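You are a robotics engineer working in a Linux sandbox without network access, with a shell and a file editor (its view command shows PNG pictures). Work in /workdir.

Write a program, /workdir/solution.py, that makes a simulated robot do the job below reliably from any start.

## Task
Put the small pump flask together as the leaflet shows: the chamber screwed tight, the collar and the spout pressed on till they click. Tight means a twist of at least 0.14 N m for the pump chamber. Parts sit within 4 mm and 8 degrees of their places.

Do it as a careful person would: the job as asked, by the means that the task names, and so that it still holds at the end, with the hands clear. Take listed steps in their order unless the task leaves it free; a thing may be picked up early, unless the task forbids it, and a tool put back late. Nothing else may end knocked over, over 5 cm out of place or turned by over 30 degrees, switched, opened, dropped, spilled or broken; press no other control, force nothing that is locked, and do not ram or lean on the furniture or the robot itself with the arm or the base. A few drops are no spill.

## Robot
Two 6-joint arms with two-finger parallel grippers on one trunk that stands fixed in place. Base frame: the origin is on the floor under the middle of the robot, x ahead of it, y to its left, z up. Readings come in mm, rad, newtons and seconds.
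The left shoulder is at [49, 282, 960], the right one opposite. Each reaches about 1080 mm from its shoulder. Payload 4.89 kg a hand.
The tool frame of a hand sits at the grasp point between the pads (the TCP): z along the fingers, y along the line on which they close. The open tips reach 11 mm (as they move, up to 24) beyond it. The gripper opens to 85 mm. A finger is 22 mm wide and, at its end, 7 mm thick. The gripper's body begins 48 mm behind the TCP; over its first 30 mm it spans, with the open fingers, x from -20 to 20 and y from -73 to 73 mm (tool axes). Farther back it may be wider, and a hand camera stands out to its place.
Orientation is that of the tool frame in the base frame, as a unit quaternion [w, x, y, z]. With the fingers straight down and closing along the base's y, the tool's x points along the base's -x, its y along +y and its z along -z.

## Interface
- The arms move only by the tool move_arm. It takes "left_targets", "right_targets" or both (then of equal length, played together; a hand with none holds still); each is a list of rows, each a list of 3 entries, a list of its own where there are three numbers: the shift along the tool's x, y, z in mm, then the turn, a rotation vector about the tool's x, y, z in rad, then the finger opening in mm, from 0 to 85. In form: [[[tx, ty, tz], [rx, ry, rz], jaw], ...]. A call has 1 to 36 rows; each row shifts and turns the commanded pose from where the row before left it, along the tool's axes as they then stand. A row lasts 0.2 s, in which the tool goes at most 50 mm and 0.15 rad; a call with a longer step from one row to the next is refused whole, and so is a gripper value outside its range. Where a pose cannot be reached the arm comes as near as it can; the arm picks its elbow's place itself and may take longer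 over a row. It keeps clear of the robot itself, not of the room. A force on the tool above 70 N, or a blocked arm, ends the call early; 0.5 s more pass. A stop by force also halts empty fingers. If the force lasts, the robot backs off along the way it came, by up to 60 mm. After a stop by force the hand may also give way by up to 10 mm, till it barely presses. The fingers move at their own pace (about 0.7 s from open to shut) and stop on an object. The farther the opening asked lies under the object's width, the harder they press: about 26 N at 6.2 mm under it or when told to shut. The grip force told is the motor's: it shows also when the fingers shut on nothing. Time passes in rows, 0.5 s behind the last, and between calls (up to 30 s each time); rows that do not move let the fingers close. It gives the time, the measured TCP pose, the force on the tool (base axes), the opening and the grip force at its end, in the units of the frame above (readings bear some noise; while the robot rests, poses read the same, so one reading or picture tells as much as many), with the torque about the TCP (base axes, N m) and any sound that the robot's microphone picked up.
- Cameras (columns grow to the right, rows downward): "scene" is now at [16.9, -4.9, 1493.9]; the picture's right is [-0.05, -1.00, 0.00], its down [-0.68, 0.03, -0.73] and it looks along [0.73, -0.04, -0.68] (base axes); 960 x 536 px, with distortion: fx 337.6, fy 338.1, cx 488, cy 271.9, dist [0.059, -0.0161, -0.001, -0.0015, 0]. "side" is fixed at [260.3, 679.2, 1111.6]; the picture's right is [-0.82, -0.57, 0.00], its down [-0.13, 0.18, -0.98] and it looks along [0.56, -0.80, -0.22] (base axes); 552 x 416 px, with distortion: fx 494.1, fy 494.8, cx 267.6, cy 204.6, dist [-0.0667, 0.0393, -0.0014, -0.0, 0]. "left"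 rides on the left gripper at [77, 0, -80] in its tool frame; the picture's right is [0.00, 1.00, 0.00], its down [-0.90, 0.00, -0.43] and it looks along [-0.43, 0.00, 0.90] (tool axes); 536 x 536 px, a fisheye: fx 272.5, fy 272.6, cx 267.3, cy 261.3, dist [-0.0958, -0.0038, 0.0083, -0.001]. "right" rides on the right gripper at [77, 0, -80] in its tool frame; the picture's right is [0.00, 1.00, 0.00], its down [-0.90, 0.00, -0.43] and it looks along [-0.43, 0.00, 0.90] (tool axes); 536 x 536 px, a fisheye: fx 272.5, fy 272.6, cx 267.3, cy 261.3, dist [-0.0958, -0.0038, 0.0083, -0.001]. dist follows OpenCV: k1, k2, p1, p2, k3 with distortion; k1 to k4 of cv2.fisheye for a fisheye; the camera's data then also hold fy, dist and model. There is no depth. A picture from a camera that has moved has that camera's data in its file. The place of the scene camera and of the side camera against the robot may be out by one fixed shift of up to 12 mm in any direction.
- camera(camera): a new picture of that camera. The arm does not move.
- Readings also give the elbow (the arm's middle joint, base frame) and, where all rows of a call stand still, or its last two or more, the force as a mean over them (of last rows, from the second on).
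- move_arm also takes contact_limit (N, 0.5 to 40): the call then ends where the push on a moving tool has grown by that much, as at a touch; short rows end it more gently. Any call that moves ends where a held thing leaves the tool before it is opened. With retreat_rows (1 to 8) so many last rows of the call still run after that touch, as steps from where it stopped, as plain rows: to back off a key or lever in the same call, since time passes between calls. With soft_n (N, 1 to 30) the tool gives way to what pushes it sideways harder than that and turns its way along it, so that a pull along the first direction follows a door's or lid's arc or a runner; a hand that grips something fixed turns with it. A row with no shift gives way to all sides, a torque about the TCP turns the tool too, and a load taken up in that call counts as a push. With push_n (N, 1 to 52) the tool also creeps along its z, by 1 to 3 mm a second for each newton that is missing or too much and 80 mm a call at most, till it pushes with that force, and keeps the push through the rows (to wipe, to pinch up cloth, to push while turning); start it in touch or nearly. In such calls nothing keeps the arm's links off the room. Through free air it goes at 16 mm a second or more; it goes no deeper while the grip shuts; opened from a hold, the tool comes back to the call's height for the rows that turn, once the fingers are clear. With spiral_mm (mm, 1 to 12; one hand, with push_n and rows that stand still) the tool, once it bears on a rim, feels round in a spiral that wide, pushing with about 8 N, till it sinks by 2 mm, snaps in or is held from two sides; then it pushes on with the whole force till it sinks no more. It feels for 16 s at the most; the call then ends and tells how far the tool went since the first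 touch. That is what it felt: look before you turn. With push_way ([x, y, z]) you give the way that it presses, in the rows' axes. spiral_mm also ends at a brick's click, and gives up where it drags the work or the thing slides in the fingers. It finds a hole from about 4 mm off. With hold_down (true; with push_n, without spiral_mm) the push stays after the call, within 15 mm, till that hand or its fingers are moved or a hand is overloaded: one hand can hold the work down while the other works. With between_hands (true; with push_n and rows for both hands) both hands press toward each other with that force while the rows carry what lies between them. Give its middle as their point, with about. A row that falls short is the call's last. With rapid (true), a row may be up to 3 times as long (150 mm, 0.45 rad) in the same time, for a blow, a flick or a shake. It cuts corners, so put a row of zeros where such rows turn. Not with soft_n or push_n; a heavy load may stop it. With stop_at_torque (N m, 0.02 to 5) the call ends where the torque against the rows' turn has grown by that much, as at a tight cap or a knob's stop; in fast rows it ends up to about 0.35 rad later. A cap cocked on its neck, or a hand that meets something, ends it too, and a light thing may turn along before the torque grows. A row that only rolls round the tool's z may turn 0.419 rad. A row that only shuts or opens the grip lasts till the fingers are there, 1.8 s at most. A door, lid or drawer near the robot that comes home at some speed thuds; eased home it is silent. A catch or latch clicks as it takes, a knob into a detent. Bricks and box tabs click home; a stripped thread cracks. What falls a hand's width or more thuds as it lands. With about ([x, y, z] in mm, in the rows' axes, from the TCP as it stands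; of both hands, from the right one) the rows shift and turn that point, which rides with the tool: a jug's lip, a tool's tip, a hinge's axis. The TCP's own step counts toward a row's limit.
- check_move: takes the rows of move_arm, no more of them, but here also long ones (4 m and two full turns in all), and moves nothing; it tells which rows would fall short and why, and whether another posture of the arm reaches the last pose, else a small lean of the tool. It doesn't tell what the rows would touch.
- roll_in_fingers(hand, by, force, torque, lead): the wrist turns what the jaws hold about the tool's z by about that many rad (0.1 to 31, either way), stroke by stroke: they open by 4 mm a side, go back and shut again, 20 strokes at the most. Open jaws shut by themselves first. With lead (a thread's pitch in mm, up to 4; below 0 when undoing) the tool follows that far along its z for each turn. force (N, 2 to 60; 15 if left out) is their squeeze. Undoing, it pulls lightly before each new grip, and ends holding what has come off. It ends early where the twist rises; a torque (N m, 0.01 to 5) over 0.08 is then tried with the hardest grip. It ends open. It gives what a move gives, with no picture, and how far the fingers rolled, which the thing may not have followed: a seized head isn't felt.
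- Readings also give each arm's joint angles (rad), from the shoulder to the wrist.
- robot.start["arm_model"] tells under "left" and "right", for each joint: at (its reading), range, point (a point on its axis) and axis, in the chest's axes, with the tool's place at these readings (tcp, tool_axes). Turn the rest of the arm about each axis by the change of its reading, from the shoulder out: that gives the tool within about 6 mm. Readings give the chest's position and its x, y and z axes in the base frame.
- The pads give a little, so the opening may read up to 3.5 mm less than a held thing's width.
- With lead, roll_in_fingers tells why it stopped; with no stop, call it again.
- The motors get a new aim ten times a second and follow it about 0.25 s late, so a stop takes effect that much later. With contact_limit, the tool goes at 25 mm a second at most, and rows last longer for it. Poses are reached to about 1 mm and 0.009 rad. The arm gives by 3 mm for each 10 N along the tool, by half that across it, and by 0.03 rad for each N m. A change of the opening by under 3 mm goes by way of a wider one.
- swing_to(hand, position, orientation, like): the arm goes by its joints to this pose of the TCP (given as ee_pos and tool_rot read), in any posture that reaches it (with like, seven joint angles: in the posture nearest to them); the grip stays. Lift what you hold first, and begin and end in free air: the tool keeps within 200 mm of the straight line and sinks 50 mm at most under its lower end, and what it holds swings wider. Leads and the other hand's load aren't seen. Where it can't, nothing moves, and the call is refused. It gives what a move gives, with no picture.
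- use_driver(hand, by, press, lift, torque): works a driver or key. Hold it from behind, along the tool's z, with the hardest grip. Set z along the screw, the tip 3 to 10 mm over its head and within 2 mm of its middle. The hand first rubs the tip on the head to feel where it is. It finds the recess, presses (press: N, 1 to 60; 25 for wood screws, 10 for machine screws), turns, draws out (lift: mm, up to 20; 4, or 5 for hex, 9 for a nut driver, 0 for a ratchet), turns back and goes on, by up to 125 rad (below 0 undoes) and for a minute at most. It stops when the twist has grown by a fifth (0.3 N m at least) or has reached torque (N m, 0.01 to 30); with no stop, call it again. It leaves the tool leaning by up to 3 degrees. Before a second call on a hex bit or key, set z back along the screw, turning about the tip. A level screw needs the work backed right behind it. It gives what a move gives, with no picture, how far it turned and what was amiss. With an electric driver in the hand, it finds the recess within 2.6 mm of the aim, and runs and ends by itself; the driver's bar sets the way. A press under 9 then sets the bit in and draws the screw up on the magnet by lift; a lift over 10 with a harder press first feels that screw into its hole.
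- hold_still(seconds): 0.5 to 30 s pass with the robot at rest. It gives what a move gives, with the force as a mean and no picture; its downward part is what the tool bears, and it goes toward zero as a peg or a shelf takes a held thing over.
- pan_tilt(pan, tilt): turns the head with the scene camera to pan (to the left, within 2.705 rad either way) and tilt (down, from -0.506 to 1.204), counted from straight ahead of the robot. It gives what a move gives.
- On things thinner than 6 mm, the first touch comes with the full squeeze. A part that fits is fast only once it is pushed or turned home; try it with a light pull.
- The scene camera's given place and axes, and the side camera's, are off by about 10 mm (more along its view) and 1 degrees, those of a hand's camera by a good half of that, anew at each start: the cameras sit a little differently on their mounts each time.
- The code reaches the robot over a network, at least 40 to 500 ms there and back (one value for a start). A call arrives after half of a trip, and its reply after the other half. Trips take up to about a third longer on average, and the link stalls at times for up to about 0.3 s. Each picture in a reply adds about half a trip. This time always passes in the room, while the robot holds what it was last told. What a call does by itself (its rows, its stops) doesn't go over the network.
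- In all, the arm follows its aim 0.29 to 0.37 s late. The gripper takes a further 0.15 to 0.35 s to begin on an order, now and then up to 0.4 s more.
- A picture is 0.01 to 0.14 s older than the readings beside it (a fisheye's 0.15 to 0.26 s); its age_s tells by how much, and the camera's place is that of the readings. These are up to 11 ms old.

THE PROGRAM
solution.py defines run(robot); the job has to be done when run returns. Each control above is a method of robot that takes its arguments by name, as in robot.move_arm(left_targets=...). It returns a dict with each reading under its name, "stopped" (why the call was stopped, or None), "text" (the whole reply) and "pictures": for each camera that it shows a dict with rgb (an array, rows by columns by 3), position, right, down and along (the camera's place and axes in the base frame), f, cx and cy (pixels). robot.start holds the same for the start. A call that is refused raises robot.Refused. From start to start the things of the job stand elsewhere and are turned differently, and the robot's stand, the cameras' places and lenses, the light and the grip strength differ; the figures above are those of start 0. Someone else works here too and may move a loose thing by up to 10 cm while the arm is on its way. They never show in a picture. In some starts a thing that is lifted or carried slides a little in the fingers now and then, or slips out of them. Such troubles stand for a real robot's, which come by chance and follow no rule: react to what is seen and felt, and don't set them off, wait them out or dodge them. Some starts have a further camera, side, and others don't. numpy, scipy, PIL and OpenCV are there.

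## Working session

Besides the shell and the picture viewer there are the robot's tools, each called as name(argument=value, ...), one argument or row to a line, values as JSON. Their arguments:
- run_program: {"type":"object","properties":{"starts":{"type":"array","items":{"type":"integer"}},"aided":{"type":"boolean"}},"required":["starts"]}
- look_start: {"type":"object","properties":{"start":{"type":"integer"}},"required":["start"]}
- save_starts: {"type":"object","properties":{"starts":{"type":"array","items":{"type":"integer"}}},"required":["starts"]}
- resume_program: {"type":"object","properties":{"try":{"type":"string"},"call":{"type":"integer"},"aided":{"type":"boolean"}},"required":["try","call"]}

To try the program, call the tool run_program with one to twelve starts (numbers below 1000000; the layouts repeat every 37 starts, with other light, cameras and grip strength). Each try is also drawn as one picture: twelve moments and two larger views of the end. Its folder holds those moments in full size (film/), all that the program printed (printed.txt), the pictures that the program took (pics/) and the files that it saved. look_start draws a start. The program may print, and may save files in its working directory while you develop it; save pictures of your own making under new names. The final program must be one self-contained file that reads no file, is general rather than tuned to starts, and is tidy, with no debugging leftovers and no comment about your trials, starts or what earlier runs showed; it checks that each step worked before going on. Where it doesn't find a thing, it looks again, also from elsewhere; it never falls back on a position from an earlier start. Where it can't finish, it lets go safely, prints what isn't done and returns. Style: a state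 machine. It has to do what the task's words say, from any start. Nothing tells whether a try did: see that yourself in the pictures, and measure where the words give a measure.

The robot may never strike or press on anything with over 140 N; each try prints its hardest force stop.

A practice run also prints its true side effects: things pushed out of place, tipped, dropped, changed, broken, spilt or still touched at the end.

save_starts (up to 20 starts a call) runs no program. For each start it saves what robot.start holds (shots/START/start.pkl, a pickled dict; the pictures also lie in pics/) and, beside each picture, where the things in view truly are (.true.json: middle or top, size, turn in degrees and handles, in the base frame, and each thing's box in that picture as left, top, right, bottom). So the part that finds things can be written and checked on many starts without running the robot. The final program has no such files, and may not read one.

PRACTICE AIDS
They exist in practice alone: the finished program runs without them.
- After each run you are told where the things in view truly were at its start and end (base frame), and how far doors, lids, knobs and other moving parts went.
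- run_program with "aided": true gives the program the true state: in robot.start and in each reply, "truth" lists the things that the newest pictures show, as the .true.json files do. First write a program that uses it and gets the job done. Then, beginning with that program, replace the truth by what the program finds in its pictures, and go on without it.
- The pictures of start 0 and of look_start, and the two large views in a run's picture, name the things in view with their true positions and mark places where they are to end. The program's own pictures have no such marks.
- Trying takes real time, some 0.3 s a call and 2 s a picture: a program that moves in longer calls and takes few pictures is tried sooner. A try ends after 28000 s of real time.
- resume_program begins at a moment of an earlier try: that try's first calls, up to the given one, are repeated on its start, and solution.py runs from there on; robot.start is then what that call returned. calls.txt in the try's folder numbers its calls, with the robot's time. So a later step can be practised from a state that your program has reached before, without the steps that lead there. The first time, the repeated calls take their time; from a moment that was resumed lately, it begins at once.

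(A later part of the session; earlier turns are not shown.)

```bash
cd /workdir && cat src/c_see.py src/d_find.py
```

```text
# --------------------------------------------------------------------------------------
# Seeing

class View:
    """A picture of a hand camera. The mount says how the camera truly sits on the hand."""
    DIRECTIONS = 12

    def __init__(self, picture, tcp, opening, mount):
        self.lens = picture
        self.image = cv2.GaussianBlur(picture["rgb"].astype(np.float32), (0, 0), 0.7)
        stated = np.array([picture["right"], picture["down"], picture["along"]]).T
        self.tcp, self.tool_axes = np.array(tcp, float), Rotation.from_matrix(stated @ CAMERA_AXES.T).as_matrix()
        self.tints = {}
        self.set_mount(mount)
        self.free = self.free_pixels(opening)

    def free_pixels(self, opening):
        """The part of the fisheye's circle that the gripper does not cover."""
        height, width = self.image.shape[:2]
        free = cv2.circle(np.zeros((height, width), np.uint8), (width // 2, height // 2), width // 2 - 12, 1, -1)
        for low, high in gripper_boxes(opening):
            pixels = self.project(self.tcp + lattice(low, high, 4) @ self.tool_axes.T)
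            cv2.fillConvexPoly(free, cv2.convexHull(np.rint(pixels).astype(np.int32)), 0)
        return free

    def set_mount(self, mount):
        axes = self.tool_axes @ CAMERA_AXES
        self.eye = self.tcp + self.tool_axes @ CAMERA_ON_TOOL + axes @ mount[:3]
        self.axes = axes @ turned(mount[3:])

    def project(self, points):
        x, y, z = np.moveaxis((points - self.eye.astype(points.dtype)) @ self.axes.astype(points.dtype), -1, 0)
        radius = np.sqrt(x * x + y * y) + 1e-6
        angle = np.arctan2(radius, z)
        lens, square = self.lens, angle * angle
        k1, k2, k3, k4 = map(float, lens["dist"])
        scale = angle * (1 + square * (k1 + square * (k2 + square * (k3 + square * k4)))) / radius
        return np.stack([lens["cx"] + lens["f"] * scale * x, lens["cy"] + lens["fy"] * scale * y], -1)

    def pixel_index(self, points):
        """Where the points lie in the flattened picture."""
        height, width = self.image.shape[:2]
        pixel = (self.project(points) + 0.5).astype(np.int32)
        return pixel[..., 1].clip(0, height - 1) * width + pixel[..., 0].clip(0, width - 1)

    def sees(self, points, others=()):
        seen = self.free.ravel()[self.pixel_index(points)] > 0
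        for thing in others:
            seen &= ~thing.hides(points, self.eye)
        return seen

    def normals(self, points, along):
        step = self.project(points + 0.1 * along) - self.project(points)
        return step[:, ::-1] * (1, -1) / np.linalg.norm(step, axis=1, keepdims=True)

    def edges_of(self, thing, others=(), pixels=3.0):
        """The visible points on a thing's edges, and the edges' normals in the picture."""
        spacing = pixels * np.linalg.norm(thing.place - self.eye) / self.lens["f"]
        points, along = thing.outline(self.eye, spacing)
        seen = self.sees(points, others)
        return points[seen], self.normals(points[seen], along[seen])

    @cached_property
    def edge_maps(self):
        """For each direction of the normal, how clear an edge each pixel shows (0 to 1)."""
        tone = 100 * np.log(self.image + 25)
        across, down = (cv2.Sobel(tone, cv2.CV_32F, *order) / 8 for order in ((1, 0), (0, 1)))
        xx, xy, yy = ((a * b).sum(2).ravel() for a, b in ((across, across), (across, down), (down, down)))
        turns = [heading(180 * k / self.DIRECTIONS).tolist() for k in range(self.DIRECTIONS)]
        steep = np.sqrt([np.abs(c * c * xx + 2 * c * s * xy + s * s * yy) for c, s, _ in turns])
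        return (steep - 1.5 * np.roll(steep, self.DIRECTIONS // 2, 0)).clip(0) / (steep + 4)

    @cached_property
    def clutter(self):
        return cv2.blur(self.edge_maps.max(0).reshape(self.free.shape), (7, 7)).ravel()

    def match(self, points, normals, tint=None):
        """For each point, how clearly an edge with that normal passes through it, plus its tint."""
        index = self.pixel_index(points)
        direction = np.rint(np.arctan2(normals[:, 1], normals[:, 0]) * self.DIRECTIONS / math.pi).astype(int)
        merit = self.edge_maps[direction % self.DIRECTIONS, index]
        if tint and tint not in self.tints:
            self.tints[tint] = (self.image @ np.float32(tint) / (self.image.sum(2) + 40)).clip(0, 0.4).ravel()
        return merit + self.tints[tint][index] if tint else merit

    def nearest_edges(self, points, normals, reach):
        """Where each point's edge lies along its normal, in pixels, and how clear it is (0 to 1)."""
        pixels = self.project(points)
        offsets = np.arange(-reach - 1, reach + 1.01, 0.5)
        across = (pixels[:, None] + offsets[:, None] * normals[:, None]).astype(np.float32)
        line = cv2.remap(self.image, across[..., 0], across[..., 1], cv2.INTER_CUBIC)
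        steep = np.linalg.norm(line[:, 2:] - line[:, :-2], axis=2)
        before, here, after = steep[:, :-2], steep[:, 1:-1], steep[:, 2:]
        merit = here * (here >= before) * (here > after) * np.exp(-(offsets[2:-2] / reach) ** 2)
        best = np.arange(len(points)), merit.argmax(1)
        bend = np.minimum(before[best] - 2 * here[best] + after[best], -1e-6)
        offset = offsets[2:-2][best[1]] + np.clip(0.25 * (before[best] - after[best]) / bend, -0.5, 0.5)
        floor = 0.06 * (line.mean((1, 2)) + 25)
        return (pixels * normals).sum(1) + offset, (merit[best] > 0) * here[best] / (here[best] + floor)


def adjust(scene, start, spread, reaches=(3.0, 2.0, 1.5)):
    """Changes some numbers till the edges of a scene lie on those of the pictures.

    scene(numbers) gives (view, thing, things in front) for every sighting. The spread says how
    far each number may lie from zero. Returns the numbers and the share of edges that agree.
    """
    numbers, spread = np.array(start, float), np.array(spread, float)
    agreement = 0.0
    for reach in reaches:
        targets = []
        for view, thing, others in scene(numbers):
            points, normals = view.edges_of(thing, others)
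            found = view.nearest_edges(points, normals, reach) if len(points) else (np.zeros(0), np.zeros(0))
            targets.append((thing.own(points), normals, *found))
        clarity = np.concatenate([target[3] for target in targets])
        if len(clarity) < 12:
            return numbers, 0.0

        def misses(trial):
            return np.concatenate([(view.project(thing.place + points @ thing.axes.T) * normals).sum(1) - edge
                                   for (view, thing, _), (points, normals, edge, _) in zip(scene(trial), targets)])

        miss = misses(numbers)
        slope = np.array([misses(numbers + 0.01 * unit) - miss for unit in np.eye(len(numbers))]).T / 0.01
        change = np.zeros(len(numbers))
        for _ in range(6):
            weight = clarity ** 2 / (1 + ((miss + slope @ change) / (0.35 * reach)) ** 2) ** 2
            change = -np.linalg.solve(slope.T @ (weight[:, None] * slope) + np.diag(spread ** -2),
                                      slope.T @ (weight * miss) + numbers * spread ** -2)
        numbers = numbers + change
        agreement = np.mean(clarity * np.exp(-(miss + slope @ change) ** 2))
    scene(numbers)
    return numbers, agreement


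def sweep(view, thing, shifts, others=(), tile=80.0):
    """How well the picture shows the thing after each of many shifts; nan where it can't tell.

    Its edges count for it, and clutter round about counts against it.
    """
    shape = thing.shape
    tops = thing.place + shape.height * thing.axes[:, 2] + shifts
    tiles = np.floor((shifts - shifts.min(0)) / tile) @ (1e4, 1e2, 1)
    seen = np.linalg.norm(tops - view.eye, axis=1) < 450
    if tiles.any():
        seen &= view.sees(tops, others)
    ring = shape.height / 2 * thing.axes[:, 2] + (shape.radius + 16) * HALO
    scores = np.full(len(shifts), np.nan)
    for number in np.unique(tiles[seen]):
        chosen = seen & (tiles == number)
        sample = thing.moved(shifts[chosen].mean(0))
        rest = np.float32(thing.place + shifts[chosen] - sample.place)[:, None]
        points, along = sample.outline(view.eye, max(2.5, shape.radius / 4))
        free = view.sees(points, others)
        if free.sum() > 0.35 * len(free):
            points, along = points[free], along[free]
            on, off = (view.clutter[view.pixel_index(np.float32(spots) + rest)]
                       for spots in (points[::3], sample.place + ring))
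            edges = view.match(np.float32(points) + rest, view.normals(points, along), shape.tint)
            scores[chosen] = edges.mean(1) + on.mean(1) / 4 - np.median(off, axis=1) / 2
    return scores


def consensus(scores):
    """The mean over the views that can tell, lowered where those are few."""
    scores = np.array(scores)
    return np.nansum(scores, 0) / (np.isfinite(scores).sum(0) + len(scores) / 8)


def grid(x_range, y_range, step):
    x, y = np.meshgrid(np.arange(*x_range, step), np.arange(*y_range, step), indexing="ij")
    return np.stack([x, y, np.zeros_like(x)], -1)


def around(place, reach, step):
    return grid((place[0] - reach, place[0] + reach), (place[1] - reach, place[1] + reach), step)


def standing(name):
    """A thing as it stands on the table or in its holder, at the origin's x and y."""
    return Thing(SHAPES[name], UP * (TABLE_Z + HOLDER_LIFT.get(name, 0)))


def fallen(name):
    """A part in each of the ways in which it can lie on the table."""
    return [Thing(SHAPES[name], UP, turned(turn)).lying(UP) for turn in HANDLING[name][2]]


def refined(views, thing, others=()):
    """A thing after the small shift and turn on the level that suit its edges best."""
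    def placed(numbers):
        return thing.moved((*numbers[:2], 0), (0, 0, numbers[2]), thing.heart)

    return placed(adjust(lambda numbers: [(view, placed(numbers), others) for view in views],
                         np.zeros(3), (5, 5, 1e-3 if thing.spins else 10))[0])


def best_turn(views, thing, others):
    """Turns a thing about its upright axis to where what sticks out from it shows best."""
    shape, core = thing.shape, Thing(thing.shape.core, thing.place)
    rings = ([ring for ring in rings if ring[-1] != 0] for rings in (shape.tubes, shape.rims))
    limbs = Thing(Shape(*rings, shape.boxes, shape.rods), thing.place, thing.axes)

    def score(turn):
        turned_limbs = limbs.moved(0, (0, 0, turn))
        merits = np.concatenate([view.match(*view.edges_of(turned_limbs, [core, *others])) for view in views])
        return merits.sum() / (len(merits) + 20) + 0.06 * math.exp(-(turn / 15) ** 2)

    return thing.moved(0, (0, 0, max(range(-180, 180, 3), key=score)))


def search(views, thing, places, others=()):
    """Which of the places suits a thing best; returns it there and its score.

    Where two suit about as well, the place that it has now is preferred.
    """
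    shifts = places.reshape(-1, 3) - thing.heart * (1, 1, 0)
    if not (thing.is_upright or thing.spins):
        return search_lying(views, thing, shifts, others)
    core = thing if thing.shape.is_round else Thing(thing.shape.core, thing.place)
    scores = consensus([sweep(view, core, shifts, others) for view in views])
    merits = scores * (1 + 0.3 * np.exp(-(shifts ** 2).sum(1) / 9))
    if core is thing:
        return refined(views, thing.moved(shifts[merits.argmax()]), others), scores[merits.argmax()]
    finds, least = [(thing, 0.0)], max((0.5 if thing.shape.boxes else 0.8) * merits.max(), 0.05)
    while merits.max() > least and len(finds) < 8:
        shift = shifts[merits.argmax()]
        merits[np.linalg.norm(shifts - shift, axis=1) < 10] = 0
        found = refined(views, best_turn(views, thing.moved(shift), others), others)
        finds.append((found, score_of(views, found, others)))
    return max(finds, key=lambda find: find[1])


def search_lying(views, thing, shifts, others):
    """The best of the shifts and of all turns for a thing that lies on its side, and its score."""
    def ranked(thing, shifts, turns):
        poses = [thing.moved(0, (0, 0, turn), thing.heart) for turn in turns]
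        scores = [consensus([sweep(view, pose, shifts, others) for view in views]) for pose in poses]
        order = np.argsort([-score.max() for score in scores])
        return [poses[number].moved(shifts[scores[number].argmax()]) for number in order]

    finds = [refined(views, ranked(rough, around((0, 0), 4.5, 1.5), range(-12, 13, 3))[0], others)
             for rough in ranked(thing, shifts, range(0, 360, 20))[:4]]
    return max(((found, score_of(views, found, others)) for found in finds),
               key=lambda find: find[1] * (1 if find[0].differs(thing) else 1.1))


def best_of(views, poses, places, others):
    """Searches for a thing in each of its poses; the first is preferred where two suit about as well."""
    finds = [search(views, pose, places, others) for pose in poses]
    return max(finds, key=lambda find: find[1] * (1.1 if find is finds[0] else 1))


def score_of(views, thing, others=()):
    return consensus([sweep(view, thing, np.zeros((1, 3)), others) for view in views])[0]


def clear_of(places, radius, things):
    """Those of the places where a thing of this radius has room to stand."""
    places = places.reshape(-1, 3)
    for thing in things:
        for x, y, other_radius, _ in np.unique(thing.footprint * (1, 1, 1, 0), axis=0):
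            places = places[np.hypot(places[:, 0] - x, places[:, 1] - y) > other_radius + min(radius, 20) - 6]
    return places


def fit_held(view, thing, pinch):
    """Where a held thing is now, which may have slid down or swung about the line of the pads."""
    hinge = view.tool_axes[:, 1]
    slides = np.arange(-14.0, 6.1)
    swings = np.arange(-16.0, 16.1, 2.0)
    scores = np.nan_to_num([sweep(view, thing.moved(0, swing * hinge, pinch), slides[:, None] * UP)
                            for swing in swings])
    merits = scores * (1 + 0.2 * np.exp(-(slides / 2) ** 2) + 0.2 * np.exp(-(swings[:, None] / 3) ** 2))
    swing, slide = np.unravel_index(merits.argmax(), merits.shape)

    def placed(numbers):
        return thing.moved(numbers[:3], numbers[3] * hinge, pinch)

    numbers, _ = adjust(lambda numbers: [(view, placed(numbers), ())],
                        (0, 0, slides[slide], swings[swing]), (0.3, 0.3, 3, 1.5))
    return placed(numbers), scores[swing, slide]


def track_plain_parts(views):
    """Finds the plainest parts in views whose mounts are not known yet.

    Returns, for each part, where each view on its own puts it.
    """
    places = grid(TABLE_X, TABLE_Y, 3.0)
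    shifts, size = places.reshape(-1, 3), places.shape[:2]
    disc = cv2.getStructuringElement(cv2.MORPH_ELLIPSE, (11, 11))
    maps = {name: [sweep(view, standing(name), shifts).reshape(size) for view in views] for name in PLAIN_PARTS}
    totals = {name: consensus([scores * 0 + cv2.dilate(np.nan_to_num(scores), disc) for scores in maps[name]])
              for name in PLAIN_PARTS}
    tracks = {}
    while totals:
        name = max(totals, key=lambda name: totals[name].max())
        away = np.linalg.norm(places - shifts[totals.pop(name).argmax()], axis=2)
        totals = {other: total * (away > 40) for other, total in totals.items()}
        near = [np.nan_to_num(scores) * (away < 30) for scores in maps[name]]
        tracks[name] = {view: refined([view], standing(name).moved(shifts[scores.argmax()]))
                        for view, scores in zip(views, near) if scores.max() > 0.25}
    return tracks


def rough_mount(views, tracks):
    """The mount with which one camera's views come nearest to agreeing on the tracked parts."""
    bundles = []
    for track in tracks.values():
        tops = {view: track[view].place + UP * track[view].shape.height for view in views if view in track}
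        bundles.append([(view, view.axes.T @ (top - view.eye), top[2]) for view, top in tops.items()])

    def scatter(mount):
        misses = [mount / MOUNT_SPREAD]
        for view in views:
            view.set_mount(mount)
        for bundle in bundles:
            rays = [(view.eye, view.axes @ ray, height) for view, ray, height in bundle]
            spots = [(eye + ray * (height - eye[2]) / ray[2])[:2] for eye, ray, height in rays]
            misses += [one - other for i, one in enumerate(spots) for other in spots[:i]]
        return np.concatenate(misses)

    mount = least_squares(scatter, np.zeros(6), loss="soft_l1").x
    mount = least_squares(scatter, mount, loss="cauchy").x
    scatter(mount)
    return mount


def fine_mount(views, things, mount):
    """The mount with which one camera's views agree on the things' edges, and how well they do."""
    things = {name: Thing(thing.shape.core, thing.place) for name, thing in things.items()}
    in_front = {name: [things["flask"]] if name != "flask" and "flask" in things else [] for name in things}
    sightings = [(view, name) for view in views for name, thing in things.items()
                 if np.linalg.norm(thing.place - view.eye) < 400
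                 and search([view], thing, around(thing.place, 6, 2), in_front[name])[1] > LEAST_SCORE[name]]
    names = sorted({name for _, name in sightings})
    if len(sightings) < 8:
        return mount, 0.0

    def scene(numbers):
        for view in views:
            view.set_mount(numbers[:6])
        shifts = dict(zip(names, numbers[6:].reshape(-1, 2)))
        now = {name: things[name].moved((*shift, 0)) for name, shift in shifts.items()}
        return [(view, now[name], in_front[name]) for view, name in sightings]

    numbers, agreement = adjust(scene, [*mount, *[0, 0] * len(names)], [*MOUNT_SPREAD, *[5, 5] * len(names)],
                                (4.0, 3.0, 2.0, 1.5, 1.5))
    return numbers[:6], agreement
```

```bash
cd /workdir && cat src/e_arm.py
```

```text
# --------------------------------------------------------------------------------------
# Moving

class Arm:
    """One arm with its hand and camera. Its load is the held thing, in the tool's axes."""

    def __init__(self, robot, side, sounds):
        self.robot, self.side, self.sounds = robot, side, sounds
        self.mirror = 1 if side == "left" else -1
        self.base = np.array([60.0, 420.0 * self.mirror, 0.0])
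        self.mount, self.calibrated = np.zeros(6), False
        self.jaw, self.load, self.parked = WIDE_OPEN, None, False
        self.read(robot.start)

    def read(self, reply):
        w, x, y, z = reply[f"{self.side}_tool_rot"]
        self.axes = Rotation.from_quat([x, y, z, w]).as_matrix()
        self.tcp = np.array(reply[f"{self.side}_ee_pos"], float)
        self.force = np.array(reply.get(f"{self.side}_mean force", reply[f"{self.side}_ft_force"]), float)
        self.torque = np.array(reply[f"{self.side}_torque"], float)
        self.opening = reply[f"{self.side}_gripper_width"]
        self.sounds.extend(re.findall("snap|click|pop", str(reply.get("heard"))))
        if self.load and (self.opening < 6 or "left the tool" in str(reply.get("stopped"))):
            self.load = None
            raise Slip("it slipped out of the fingers")

    @property
    def held(self):
        return self.load.carried(self.tcp, self.axes)

    def hold(self, thing):
        self.load = thing.seen_from(self.tcp, self.axes)

    def ahead(self, place):
        """The yaw in which the arm points when it reaches for a place."""
        return bearing(place - self.base)

    def pose(self, x, y, z, yaw, pitch):
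        """A pose that is given for the left hand, as this hand takes it."""
        return np.array([x, y * self.mirror, z], float), tool_axes(yaw * self.mirror, pitch)

    def twist(self, axis):
        """The torque on the tool about an upright axis, in N m."""
        return self.torque[2] + np.cross((self.tcp - axis) / 1000, self.force)[2]

    def look(self):
        picture = self.robot.camera(camera=self.side)["pictures"][self.side]
        return View(picture, self.tcp, self.opening, self.mount)

    def line(self, start, end, step, turn_step=8.0):
        """Poses on the straight way between two. The wrist never turns through the side where it has its stop."""
        middle = -25.0 * self.mirror
        yaws = np.array([middle + wrap(tool_yaw(axes) - middle) for _, axes in (start, end)])
        first, shift = spin(-yaws[0]) @ start[1], end[0] - start[0]
        tipping = Rotation.from_matrix(spin(-yaws[1]) @ end[1] @ first.T).as_rotvec(degrees=True)
        count = math.ceil(max(np.linalg.norm(shift) / step, (np.ptp(yaws) + np.linalg.norm(tipping)) / turn_step, 1))
        return [(start[0] + share * shift, spin(np.interp(share, (0, 1), yaws)) @ turned(share * tipping) @ first)
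                for share in np.arange(1, count + 1) / count]

    def rows(self, poses):
        return [[((place - start) @ before).tolist(), Rotation.from_matrix(before.T @ axes).as_rotvec().tolist(),
                 float(self.jaw)] for (start, before), (place, axes) in zip([(self.tcp, self.axes), *poses], poses)]

    def follow(self, poses, **options):
        """Goes through the poses; tells whether one of the stops asked for in the options came first."""
        self.parked = False
        rows = self.rows(poses)
        for first in range(0, len(rows), 36):
            reply = self.robot.move_arm(**{f"{self.side}_targets": rows[first:first + 36]}, **options)
            self.read(reply)
            if reply["stopped"] and not options:
                raise Setback("the arm was stopped on its way")
            if reply["stopped"]:
                return True
        return False

    def move(self, place, axes=None, step=30.0, rest=0, **options):
        poses = self.line((self.tcp, self.axes), (place, self.axes if axes is None else axes), step)
        return self.follow(poses + poses[-1:] * rest, **options)

    def creep(self, place, axes=None, step=5.0):
        """Goes to a pose near things, ready to stop at a touch."""
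        if self.move(place, axes, step, rest=2, contact_limit=5):
            raise Setback("the hand met something on its way")
        if np.linalg.norm(self.tcp - place) > 8:
            raise Setback("the arm fell short")

    def stay(self, **options):
        return self.move(self.tcp, rest=2, **options)

    def can_reach(self, poses):
        way = [pose for ends in zip([(self.tcp, self.axes), *poses], poses) for pose in self.line(*ends, 400, 60)]
        try:
            reply = self.robot.check_move(**{f"{self.side}_targets": self.rows(way)})
        except self.robot.Refused:
            return False
        return not any("fall short" in key for key in reply)

    def grip(self, width, tolerance=3):
        self.jaw = 0.0
        self.stay()
        if abs(self.opening - width) > tolerance:
            raise Setback("the fingers did not get hold of it")

    def let_go(self, opening):
        self.load, self.jaw = None, min(opening, WIDE_OPEN)
        self.stay()


# --------------------------------------------------------------------------------------
# Choosing a grasp

@dataclass
class Grasp:
    """A way to take a part. With a goal, the part is only put down there to be taken anew."""
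    arm: Arm
    load: Thing
    width: float
    cost: float
    goal: Thing = None
    sequel: "Grasp" = None


class Planner:
    """Lists the ways in which one arm can take a part from among other things."""
    DETOUR = 130.0

    def __init__(self, arm, part, others, failed):
        self.arm, self.part, self.others, self.failed = arm, part, others, failed

    def options(self, thing):
        return self.useful(thing) + ([] if thing.spins else self.shifting(thing))

    def useful(self, thing):
        return self.fitting(thing) if thing.is_upright else self.righting(thing)

    def cost(self, place, axes, width):
        points = place + hand_points(width + 14) @ axes.T
        if points[:, 2].min() < TABLE_Z + 1:
            return math.inf
        wrist = place - 250 * axes[:, 2]
        strain = abs(wrap(tool_yaw(axes) - self.arm.ahead(place))) / 10 + math.dist(wrist[:2], self.arm.base[:2]) / 20
        again = sum(100 * math.exp(-np.sum((axes - other) ** 2) / 0.3 - np.sum((place - spot) ** 2) / 900)
                    for spot, other in self.failed)
        return crowding(points, self.others) + strain + again

    def grasp(self, thing, tip, axes, width, extra):
        place = tip - tip_reach(width) * axes[:, 2]
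        return Grasp(self.arm, thing.seen_from(place, axes), width, self.cost(place, axes, width) + extra)

    def fitting(self, thing):
        """Grasps of an upright part that leave room to fit it. A greater pitch reaches farther."""
        pinch, yaws = thing.place + (self.part.bite + 4) * UP, self.arm.ahead(thing.place) + np.arange(-120, 121, 15)
        if not thing.spins:
            pinch, yaws = pinch + 4 * thing.axes[:, 0], [thing.yaw + 180]
        return [self.grasp(thing, pinch + 4 * axes[:, 2] + 0.13 * (pitch - 20) * UP, axes, self.part.width, pitch - 20)
                for pitch in (20, 30, 40) for axes in (tool_axes(yaw, pitch) for yaw in yaws)]

    def handling(self, thing, pitches):
        """Grasps that only have to hold the part, with the finger tips just clear of the table."""
        pinch, span, _ = HANDLING[self.part.name]
        across = np.cross(UP, thing.axes[:, 2]) if thing.shape.is_round else thing.axes @ span
        yaws = range(0, 360, 30) if thing.spins else bearing(across) + np.array([-90, 90])
        for axes in (tool_axes(yaw, pitch) for yaw in yaws for pitch in pitches):
            tip = thing.place + thing.axes @ pinch + 6 * axes[:, 2]
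            tip[2] = max(tip[2], TABLE_Z + 2.5 + PAD_WIDTH / 2 * abs(axes[2, 0]))
            yield self.grasp(thing, tip, axes, max(span), 0), axes

    def righting(self, thing):
        """Low grasps of a fallen part, from which a quarter turn of the hand brings it more upright."""
        grasps = []
        for grasp, axes in self.handling(thing, (-55, -62)):
            raised = thing.moved(0, -90 * axes[:, 1])
            if raised.is_upright and raised.shape.is_round:
                grasps.append(grasp)
            elif raised.axes[2, 2] > thing.axes[2, 2] + 0.5:
                grasps.append(self.with_goal(grasp, raised))
        return grasps

    def shifting(self, thing):
        """Grasps from above, to lay the part where and how it can be taken better."""
        spot = self.free_spot(thing)
        goals = [thing.moved(0, (0, 0, turn)).lying(spot) for turn in range(0, 360, 30)]
        sequels = [min(self.useful(goal), key=lambda grasp: grasp.cost) for goal in goals]
        return [replace(grasp, goal=goal, sequel=sequel, cost=grasp.cost + self.DETOUR + sequel.cost
                        + self.cost_at(grasp, goal) - 70)
                for grasp, _ in self.handling(thing, (0, 20)) for goal, sequel in zip(goals, sequels)]

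    def with_goal(self, grasp, raised):
        """The grasp, with a free place to put the part down at which the hand points ahead."""
        spot = self.free_spot(raised)
        turn = self.arm.ahead(spot) - tool_yaw(grasp.load.tool_for(raised)[1])
        return replace(grasp, goal=raised.moved(0, (0, 0, turn)).lying(spot))

    def cost_at(self, grasp, goal):
        place, axes = grasp.load.tool_for(goal)
        return self.cost(place + 5 * UP, axes, grasp.width) + crowding(goal.footprint[:, (0, 1, 3)], self.others)

    def free_spot(self, thing):
        """A place well inside the table, near the thing and far from the others."""
        margin = 55 + thing.shape.height / 2
        spots = grid((TABLE_X[0] + margin, 860), (TABLE_Y[0] + margin, 280), 15).reshape(-1, 3)
        room = np.min([gaps(spots, other) - other.shape.height / 4 for other in self.others], 0)
        way = np.linalg.norm((spots - thing.heart)[:, :2], axis=1) + np.linalg.norm(spots - self.arm.base, axis=1)
        return spots[np.argmax(room.clip(None, 90) - way / 12)]
```

```bash
cd /workdir && cat src/f_job.py
```

```text
# --------------------------------------------------------------------------------------
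# The job

@dataclass
class Progress:
    """What has happened in the present step of the leaflet."""
    setbacks: int = 0
    fruitless_surveys: int = 0
    astray: bool = False        # the part may have fallen
    tight: bool = False
    failed: list = field(default_factory=list)   # the tool's poses in grasps that came to nothing
    origin: Thing = None        # where the part was taken from


class Job:
    """The state machine. Each state is a method that does one step and returns the next state."""
    MOST_SETBACKS = 9

    def __init__(self, robot):
        self.robot = robot
        self.sounds = []
        self.arms = [Arm(robot, side, self.sounds) for side in ("right", "left")]
        self.to_do, self.step = list(PARTS), Progress()
        self.flask_shape = SHAPES["flask"]
        self.things, self.holders = {}, {}
        self.plan = None

    def run(self):
        state = self.survey
        while state:
            try:
                state = state()
            except (Setback, self.robot.Refused) as trouble:
                print(f"{self.part.name}: {trouble}" if self.to_do else trouble)
                self.step.setbacks += 1
                self.step.astray |= isinstance(trouble, Slip)
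                if state in (self.give_up, self.finish):
                    break
                state = self.recover if self.step.setbacks <= self.MOST_SETBACKS else self.give_up
        print("Not fitted: " + ", ".join(part.name for part in self.to_do) if self.to_do else "The flask is together.")

    # What is known

    @property
    def part(self):
        return self.to_do[0]

    @property
    def flask(self):
        return self.things["flask"]

    @property
    def fast(self):
        """Whether the part is fastened, if it has to be: twisted tight, or clicked and not popped off since."""
        return {"": True, "screw": self.step.tight, "click": self.sounds[-1:] not in ([], ["pop"])}[self.part.fastening]

    def on_flask(self, thing):
        return np.linalg.norm(thing.place - self.destination(self.part.bears).place) < 25

    def known(self, but=""):
        return [thing for group in (self.things, self.holders) for name, thing in group.items() if name != but]

    def in_front(self, but):
        """The known things that are tall enough to hide another."""
        return [thing for thing in self.known(but) if thing.shape.height > 35]

    def note(self, name, thing):
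        self.things[name] = thing
        if name in HOLDER_LIFT and thing.is_upright and not self.step.astray and thing.place[2] < TABLE_Z + 20:
            self.holders[name] = Thing(SHAPES[name + " holder"], thing.place - HOLDER_LIFT[name] * UP)

    def poses_of(self, name):
        """The ways in which a thing may be on the table. The flask may have the present part on it."""
        if name == "flask":
            shapes = [self.flask_shape]
            if self.step.origin and SHAPES[self.part.name].is_round:
                shapes.append(self.flask_shape.topped(SHAPES[self.part.name], self.part.seat))
            return [Thing(shape, TABLE_Z * UP) for shape in shapes]
        return [standing(name)] + (fallen(name) if self.step.astray and name == self.part.name else [])

    def find(self, name, views, places):
        """Looks for a thing at these places; what was known of it is forgotten."""
        self.things.pop(name, None)
        places = clear_of(places, min(SHAPES[name].radius, 8) if self.step.astray else SHAPES[name].radius,
                          self.known(name) if name != "flask" else [])
        if len(places):
            found, score = best_of(views, self.poses_of(name), places, self.in_front(name))
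            if score > LEAST_SCORE[name]:
                self.note(name, replace(found, shape=self.flask_shape) if name == "flask" else found)

    def confirm(self, name, view, keep_yaw=False, others=()):
        """Finds a thing again near where it was, and tells whether it has moved."""
        before = self.things.pop(name)
        poses = [Thing(before.shape.core, before.place, before.axes) if keep_yaw else before]
        if name != "flask" and not self.on_flask(before):
            poses += [pose for pose in self.poses_of(name) if not np.allclose(pose.axes[2], before.axes[2], atol=0.1)]
        others = [*others, *self.in_front(name)] + ([self.arm.held] if self.arm.load else [])
        found, score = best_of([view], poses, around(before.heart, 30, 1.5), others)
        if score < LEAST_SCORE[name]:
            raise Setback(f"the {name} is not where it was")
        self.note(name, replace(found, shape=before.shape))
        return found.differs(before)

    def confirm_load(self, view):
        arm = self.arm
        pinch = arm.tcp + (tip_reach(self.part.width) - 6) * arm.axes[:, 2]
        arm.hold(fit_held(view, arm.held, pinch)[0])

    def destination(self, height):
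        """The part over its place on the flask, with its foot at this height above the flask's."""
        outward = PEG_RADIUS if self.part.name == "spout" else 0.0
        return Thing(SHAPES[self.part.name], self.flask.place + self.flask.axes @ (outward, 0, height), self.flask.axes)

    # Ways through the air

    def clear_height(self):
        """The height at which the lowest point of a hand or its load passes over everything."""
        return max(TABLE_Z + self.flask_shape.height, TABLE_Z + 160, *(thing.top for thing in self.known())) + HEADROOM

    def above(self, place, load):
        """The point at or over a place at which the TCP, with this load, passes over everything."""
        hanging = max(25, np.linalg.norm(load.place) if load else 0)
        return np.append(place[:2], max(place[2], self.clear_height() + hanging))

    def travel(self, place, axes):
        """Rises over everything, then goes to the pose, or over it if it lies lower."""
        arm = self.arm
        if self.above(arm.tcp, arm.load)[2] > arm.tcp[2] + 5:
            arm.move(self.above(arm.tcp, arm.load), step=20)
        arm.move(self.above(place, arm.load), axes, rest=2)

    def park(self):
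        if not self.arm.parked:
            self.travel(*self.arm.pose(*PARKING))
            self.arm.parked = True

    def use(self, arm):
        """Gets the other arm out of this one's way."""
        for self.arm in self.arms:
            if self.arm is not arm:
                self.park()
        self.arm = arm

    def pose_over(self, height, aside=(0, 0, 0), load=None):
        """The tool's pose that holds the part upright over its place, or aside of it in the flask's axes."""
        goal, load = self.destination(height), load or self.arm.load
        goal = goal.moved(goal.axes @ aside)
        if goal.spins:
            goal = goal.moved(0, (0, 0, self.arm.ahead(goal.place) - tool_yaw(load.tool_for(goal)[1])))
        return load.tool_for(goal)

    def choose_grasp(self):
        """The cheapest grasp of either hand for which the part and where it goes are within reach."""
        thing, others = self.things[self.part.name], self.known(self.part.name)
        options = [grasp for arm in self.arms
                   for grasp in Planner(arm, self.part, others, self.step.failed).options(thing)]
        for grasp in sorted(options, key=lambda grasp: grasp.cost - 3 * (grasp.arm is self.arm))[:80]:
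            if grasp.cost == math.inf:
                break
            self.use(grasp.arm)
            place, axes = grasp.load.tool_for(thing)
            way = [(self.above(place, grasp.load), axes), (place, axes)]
            if grasp.goal:
                way += [step.load.tool_for(grasp.goal) for step in (grasp, grasp.sequel) if step]
            else:
                way.append(self.pose_over(self.clear_height() - TABLE_Z + 12, load=grasp.load))
            if self.arm.can_reach(way):
                return grasp
        raise Setback("neither hand reaches it")

    def put_down(self, goal):
        """Lowers the held part onto the table till it bears, lets go and rises."""
        arm = self.arm
        place, axes = arm.load.tool_for(goal)
        self.travel(place, axes)
        if not arm.move(place + 20 * UP, axes, step=5, contact_limit=4):
            arm.move(place - 6 * UP, axes, step=1.5, contact_limit=3)
        arm.let_go(arm.opening + 12)
        self.things[self.part.name] = goal
        arm.move(arm.tcp + 50 * UP, step=8)

    # The states

    def survey(self):
        """Looks over the table from several sides and finds the flask and the parts."""
        lookouts, views = LOOKOUTS[self.step.fruitless_surveys % len(LOOKOUTS)], {}
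        self.step.fruitless_surveys += 1
        for arm in [self.arm] if self.arm.load else self.arms:
            self.use(arm)
            arm.jaw, views[arm] = 0.0 if arm.load else WIDE_OPEN, []
            for lookout in lookouts:
                self.travel(*arm.pose(*lookout))
                views[arm].append(arm.look())
        if not all(arm.calibrated for arm in views):
            self.calibrate(views)
        every_view = sum(views.values(), [])
        self.find("flask", every_view, grid(TABLE_X, TABLE_Y, 4))
        if "flask" not in self.things:
            raise Setback("the flask is nowhere to be seen")
        if not self.arm.load:
            self.find_parts(every_view)
        self.step.fruitless_surveys = 0
        return self.carry if self.arm.load else self.approach

    def calibrate(self, views):
        """Finds how the cameras sit on the hands, from the flask and the plainest parts."""
        every_view = sum(views.values(), [])
        for view in every_view:
            view.set_mount(np.zeros(6))
        tracks = track_plain_parts(every_view)
        for arm in views:
            arm.mount = rough_mount(views[arm], tracks)
        self.things.clear()
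        self.find("flask", every_view, grid(TABLE_X, TABLE_Y, 4))
        for name, track in tracks.items():
            if track:
                self.find(name, every_view, around(np.median([seen.place for seen in track.values()], 0), 30, 2.5))
        for arm in views:
            arm.mount, agreement = fine_mount(views[arm], self.things, arm.mount)
            arm.calibrated = agreement > 0.45
        if not all(arm.calibrated for arm in views):
            raise Setback("the views of a hand camera do not agree")

    def find_parts(self, views):
        """Sees which of the later parts are still where they were, and searches the table for the rest."""
        self.things.pop(self.part.name, None)
        names = [name for name in LEAST_SCORE if name in [part.name for part in self.to_do]]
        for name in names:
            if name in self.things:
                self.find(name, views, around(self.things[name].heart, 12, 2))
        for name in names:
            if name not in self.things:
                self.find(name, views, grid(TABLE_X, TABLE_Y, 2 + SHAPES[name].radius / 30))
        if self.part.name not in self.things:
            self.step.astray = True
            raise Setback("it is nowhere on the table")

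    def approach(self):
        """Chooses a grasp, goes over the part, and sees that it is still there."""
        name = self.part.name
        if name not in self.things:
            return self.survey
        for _ in range(3):
            self.plan = self.choose_grasp()
            self.arm.jaw = self.plan.width + (9 if self.on_flask(self.things[name]) else 14)
            self.travel(*self.plan.load.tool_for(self.things[name]))
            if not self.confirm(name, self.arm.look()):
                return self.descend
        raise Setback("it is never where it seemed to be")

    def descend(self):
        """Comes down to just over the part, and has a close look at it."""
        place, axes = self.plan.load.tool_for(self.things[self.part.name])
        self.step.failed.append((place, axes))
        self.arm.creep(place + 55 * UP, axes)
        if self.confirm(self.part.name, self.arm.look()):
            raise Setback("it has moved")
        return self.grasp

    def grasp(self):
        """Takes the part, sees how it sits between the fingers, and lifts it out."""
        arm, thing = self.arm, self.things[self.part.name]
        place, axes = self.plan.load.tool_for(thing)
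        arm.creep(place + 30 * UP, axes)
        arm.creep(place, axes, step=3)
        arm.grip(self.plan.width, 3 if thing.is_upright else 6)
        self.step.failed.pop()
        self.step.origin = self.things.pop(self.part.name)
        view, others = arm.look(), [self.flask] if self.on_flask(thing) else []
        if thing.spins:
            thing = search([view], thing, around(thing.heart, 6, 1), others)[0]
        arm.hold(refined([view], thing, others))
        if self.part.fastening and self.on_flask(thing):
            return self.insert
        arm.move(arm.tcp + 15 * UP, step=3)
        arm.move(arm.tcp + 45 * UP, step=10)
        return self.carry

    def carry(self):
        """Brings the part high over the flask, and sees where the flask and the part are."""
        aside = (0, 35, 0) if self.part.name == "spout" else (0, 0, 0)
        pose = self.pose_over(self.clear_height() - TABLE_Z, aside)
        if self.plan.goal or not self.arm.can_reach([pose]):
            return self.set_down
        self.travel(*pose)
        view = self.arm.look()
        self.confirm_load(view)
        if self.confirm("flask", view):
            raise Setback("the flask has moved")
        return self.aim

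    def set_down(self):
        """Puts the part where it can be taken better, or back if this grasp does not reach the flask."""
        self.put_down(self.plan.goal or self.step.origin)
        self.step.setbacks += 1
        return self.approach if self.step.setbacks <= self.MOST_SETBACKS else self.give_up

    def aim(self):
        """Lowers the part to just over its place, and lines it up from a close look."""
        arm, height = self.arm, self.part.entry + 6
        aside = (15, 0, 0) if self.part.name == "spout" else (0, 0, 0)
        self.travel(*self.pose_over(height, aside))
        arm.creep(*self.pose_over(height, aside))
        arm.creep(*self.pose_over(height), step=2)
        view = arm.look()
        self.confirm_load(view)
        if self.confirm("flask", view, keep_yaw=True):
            raise Setback("the flask has moved")
        arm.creep(*self.pose_over(height - 3), step=1)
        return self.insert

    def insert(self):
        """Lowers the part till it bears, and feels for the opening if that is too high or it has to click."""
        arm, part = self.arm, self.part

        def gap():
            return arm.held.place[2] - TABLE_Z - part.bears

        self.sounds.clear()
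        if not arm.move(arm.tcp + self.destination(part.seat - 9).place - arm.held.place, step=1.2, contact_limit=4):
            raise Setback("it found nothing to sit on")
        must_click = part.fastening == "click"
        if not self.fast if must_click else gap() > 2.5:
            arm.stay(push_n=14 if must_click else 7, spiral_mm=3, push_way=(-UP @ arm.axes).tolist())
        if gap() > 3 and not (must_click and self.fast):
            raise Setback("it did not go in")
        return self.screw if part.fastening == "screw" else self.release

    def screw(self):
        """Turns the chamber home in strokes as wide as the arm can make, till the twist rises."""
        arm, axis = self.arm, self.flask.place
        middle = swung(arm.tcp, arm.axes, axis, arm.ahead(axis) - tool_yaw(arm.axes))
        stroke = next((angle for angle in (120, 90, 60)
                       if arm.can_reach([swung(*middle, axis, end) for end in (angle / 2, 0, -angle / 2)])), 40)
        place, axes = swung(*middle, axis, stroke / 2)
        for done in range(0, MOST_TURNING, stroke):
            arm.let_go(WIDE_OPEN)
            sunk = min(THREAD_PITCH * done / 360, self.part.bears - self.part.seat)
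            arm.move(place - sunk * UP, axes)
            arm.move(place - sunk * UP, axes, rest=1)
            arm.grip(self.part.width)
            arm.move(arm.tcp - 3 * UP, step=2, rest=1)
            poses = [swung(arm.tcp - THREAD_PITCH * angle / 360 * UP, arm.axes, axis, -angle)
                     for angle in range(5, stroke + 1, 5)]
            if (arm.follow(poses, stop_at_torque=0.14) or arm.twist(axis) > LEAST_TWIST) and self.tighten(axis):
                return self.release
        raise Setback("it does not come tight")

    def tighten(self, axis):
        """Presses down so that the flask stays put and turns on in small steps; tells whether the twist came."""
        arm, twists = self.arm, [0.0, 0.0]
        for angle in (0, *[-2] * 8):
            place, axes = swung(arm.tcp, arm.axes, axis, angle)
            arm.move(place + (arm.force - 12 * UP) * (0.15, 0.15, 0.45), axes, step=3, rest=2)
            twists.append(arm.twist(axis))
            if np.mean(twists[-2:]) > AIMED_TWIST:
                break
        self.step.tight = np.mean(twists[-2:]) > LEAST_TWIST
        arm.move(arm.tcp + 0.45 * max(arm.force[2], 0) * UP, step=3)
        return self.step.tight

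    def release(self):
        arm = self.arm
        arm.let_go(arm.opening + 9)
        arm.move(arm.tcp + 50 * UP, step=8, rest=2)
        return self.check

    def inspect(self):
        """Goes to look for the part on the flask."""
        goal = self.destination(self.part.seat)
        self.arm.jaw = WIDE_OPEN
        self.travel(goal.place + (self.part.bite + 70) * UP, tool_axes(self.arm.ahead(goal.place), 25))
        return self.check

    def check(self):
        """Sees that the part has stayed in its place, and goes on to the next."""
        part, view = self.part, self.arm.look()
        self.confirm("flask", view, keep_yaw=True, others=[self.destination(part.seat)])
        seated = self.destination(part.seat)
        found, score = search([view], seated, around(seated.heart, 10, 1), [self.flask])
        askew = abs(wrap(found.yaw - seated.yaw))
        fastened = bool(part.fastening) and self.fast
        if score < LEAST_SCORE[part.name] * (0.6 if fastened else 1) or (askew > 30 and not fastened):
            print(f"{part.name}: it is not on the flask")
            self.step.astray = True
            return self.survey
        if not (fastened if part.fastening else np.linalg.norm(found.place - seated.place) < 3.2):
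            self.things[part.name] = found
            raise Setback("it is not home")
        if seated.shape.is_round:
            self.flask_shape = self.flask_shape.topped(seated.shape, part.seat)
            self.note("flask", replace(self.flask, shape=self.flask_shape))
        self.to_do.pop(0)
        self.sounds.clear()
        self.step = Progress()
        return self.approach if self.to_do else self.finish

    def recover(self):
        """Gets the hand out of where it is, and takes up the step again from where it can."""
        arm, name = self.arm, self.part.name
        if arm.jaw == 0 and not arm.load:
            arm.let_go(arm.opening + 9)
        if arm.move(arm.tcp + 45 * UP, step=3, contact_limit=8) and arm.load:
            return self.release
        if "flask" not in self.things:
            return self.survey
        if arm.load:
            return self.carry
        if name in self.things:
            return self.approach if self.on_flask(self.things[name]) else self.survey
        return self.inspect if self.step.origin else self.survey

    def give_up(self):
        """Puts back what the hand holds."""
        if self.arm.load:
            self.put_down(self.step.origin)
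        self.arm.let_go(self.arm.opening + 9)
        return self.finish

    def finish(self):
        self.park()


def run(robot):
    Job(robot).run()
```

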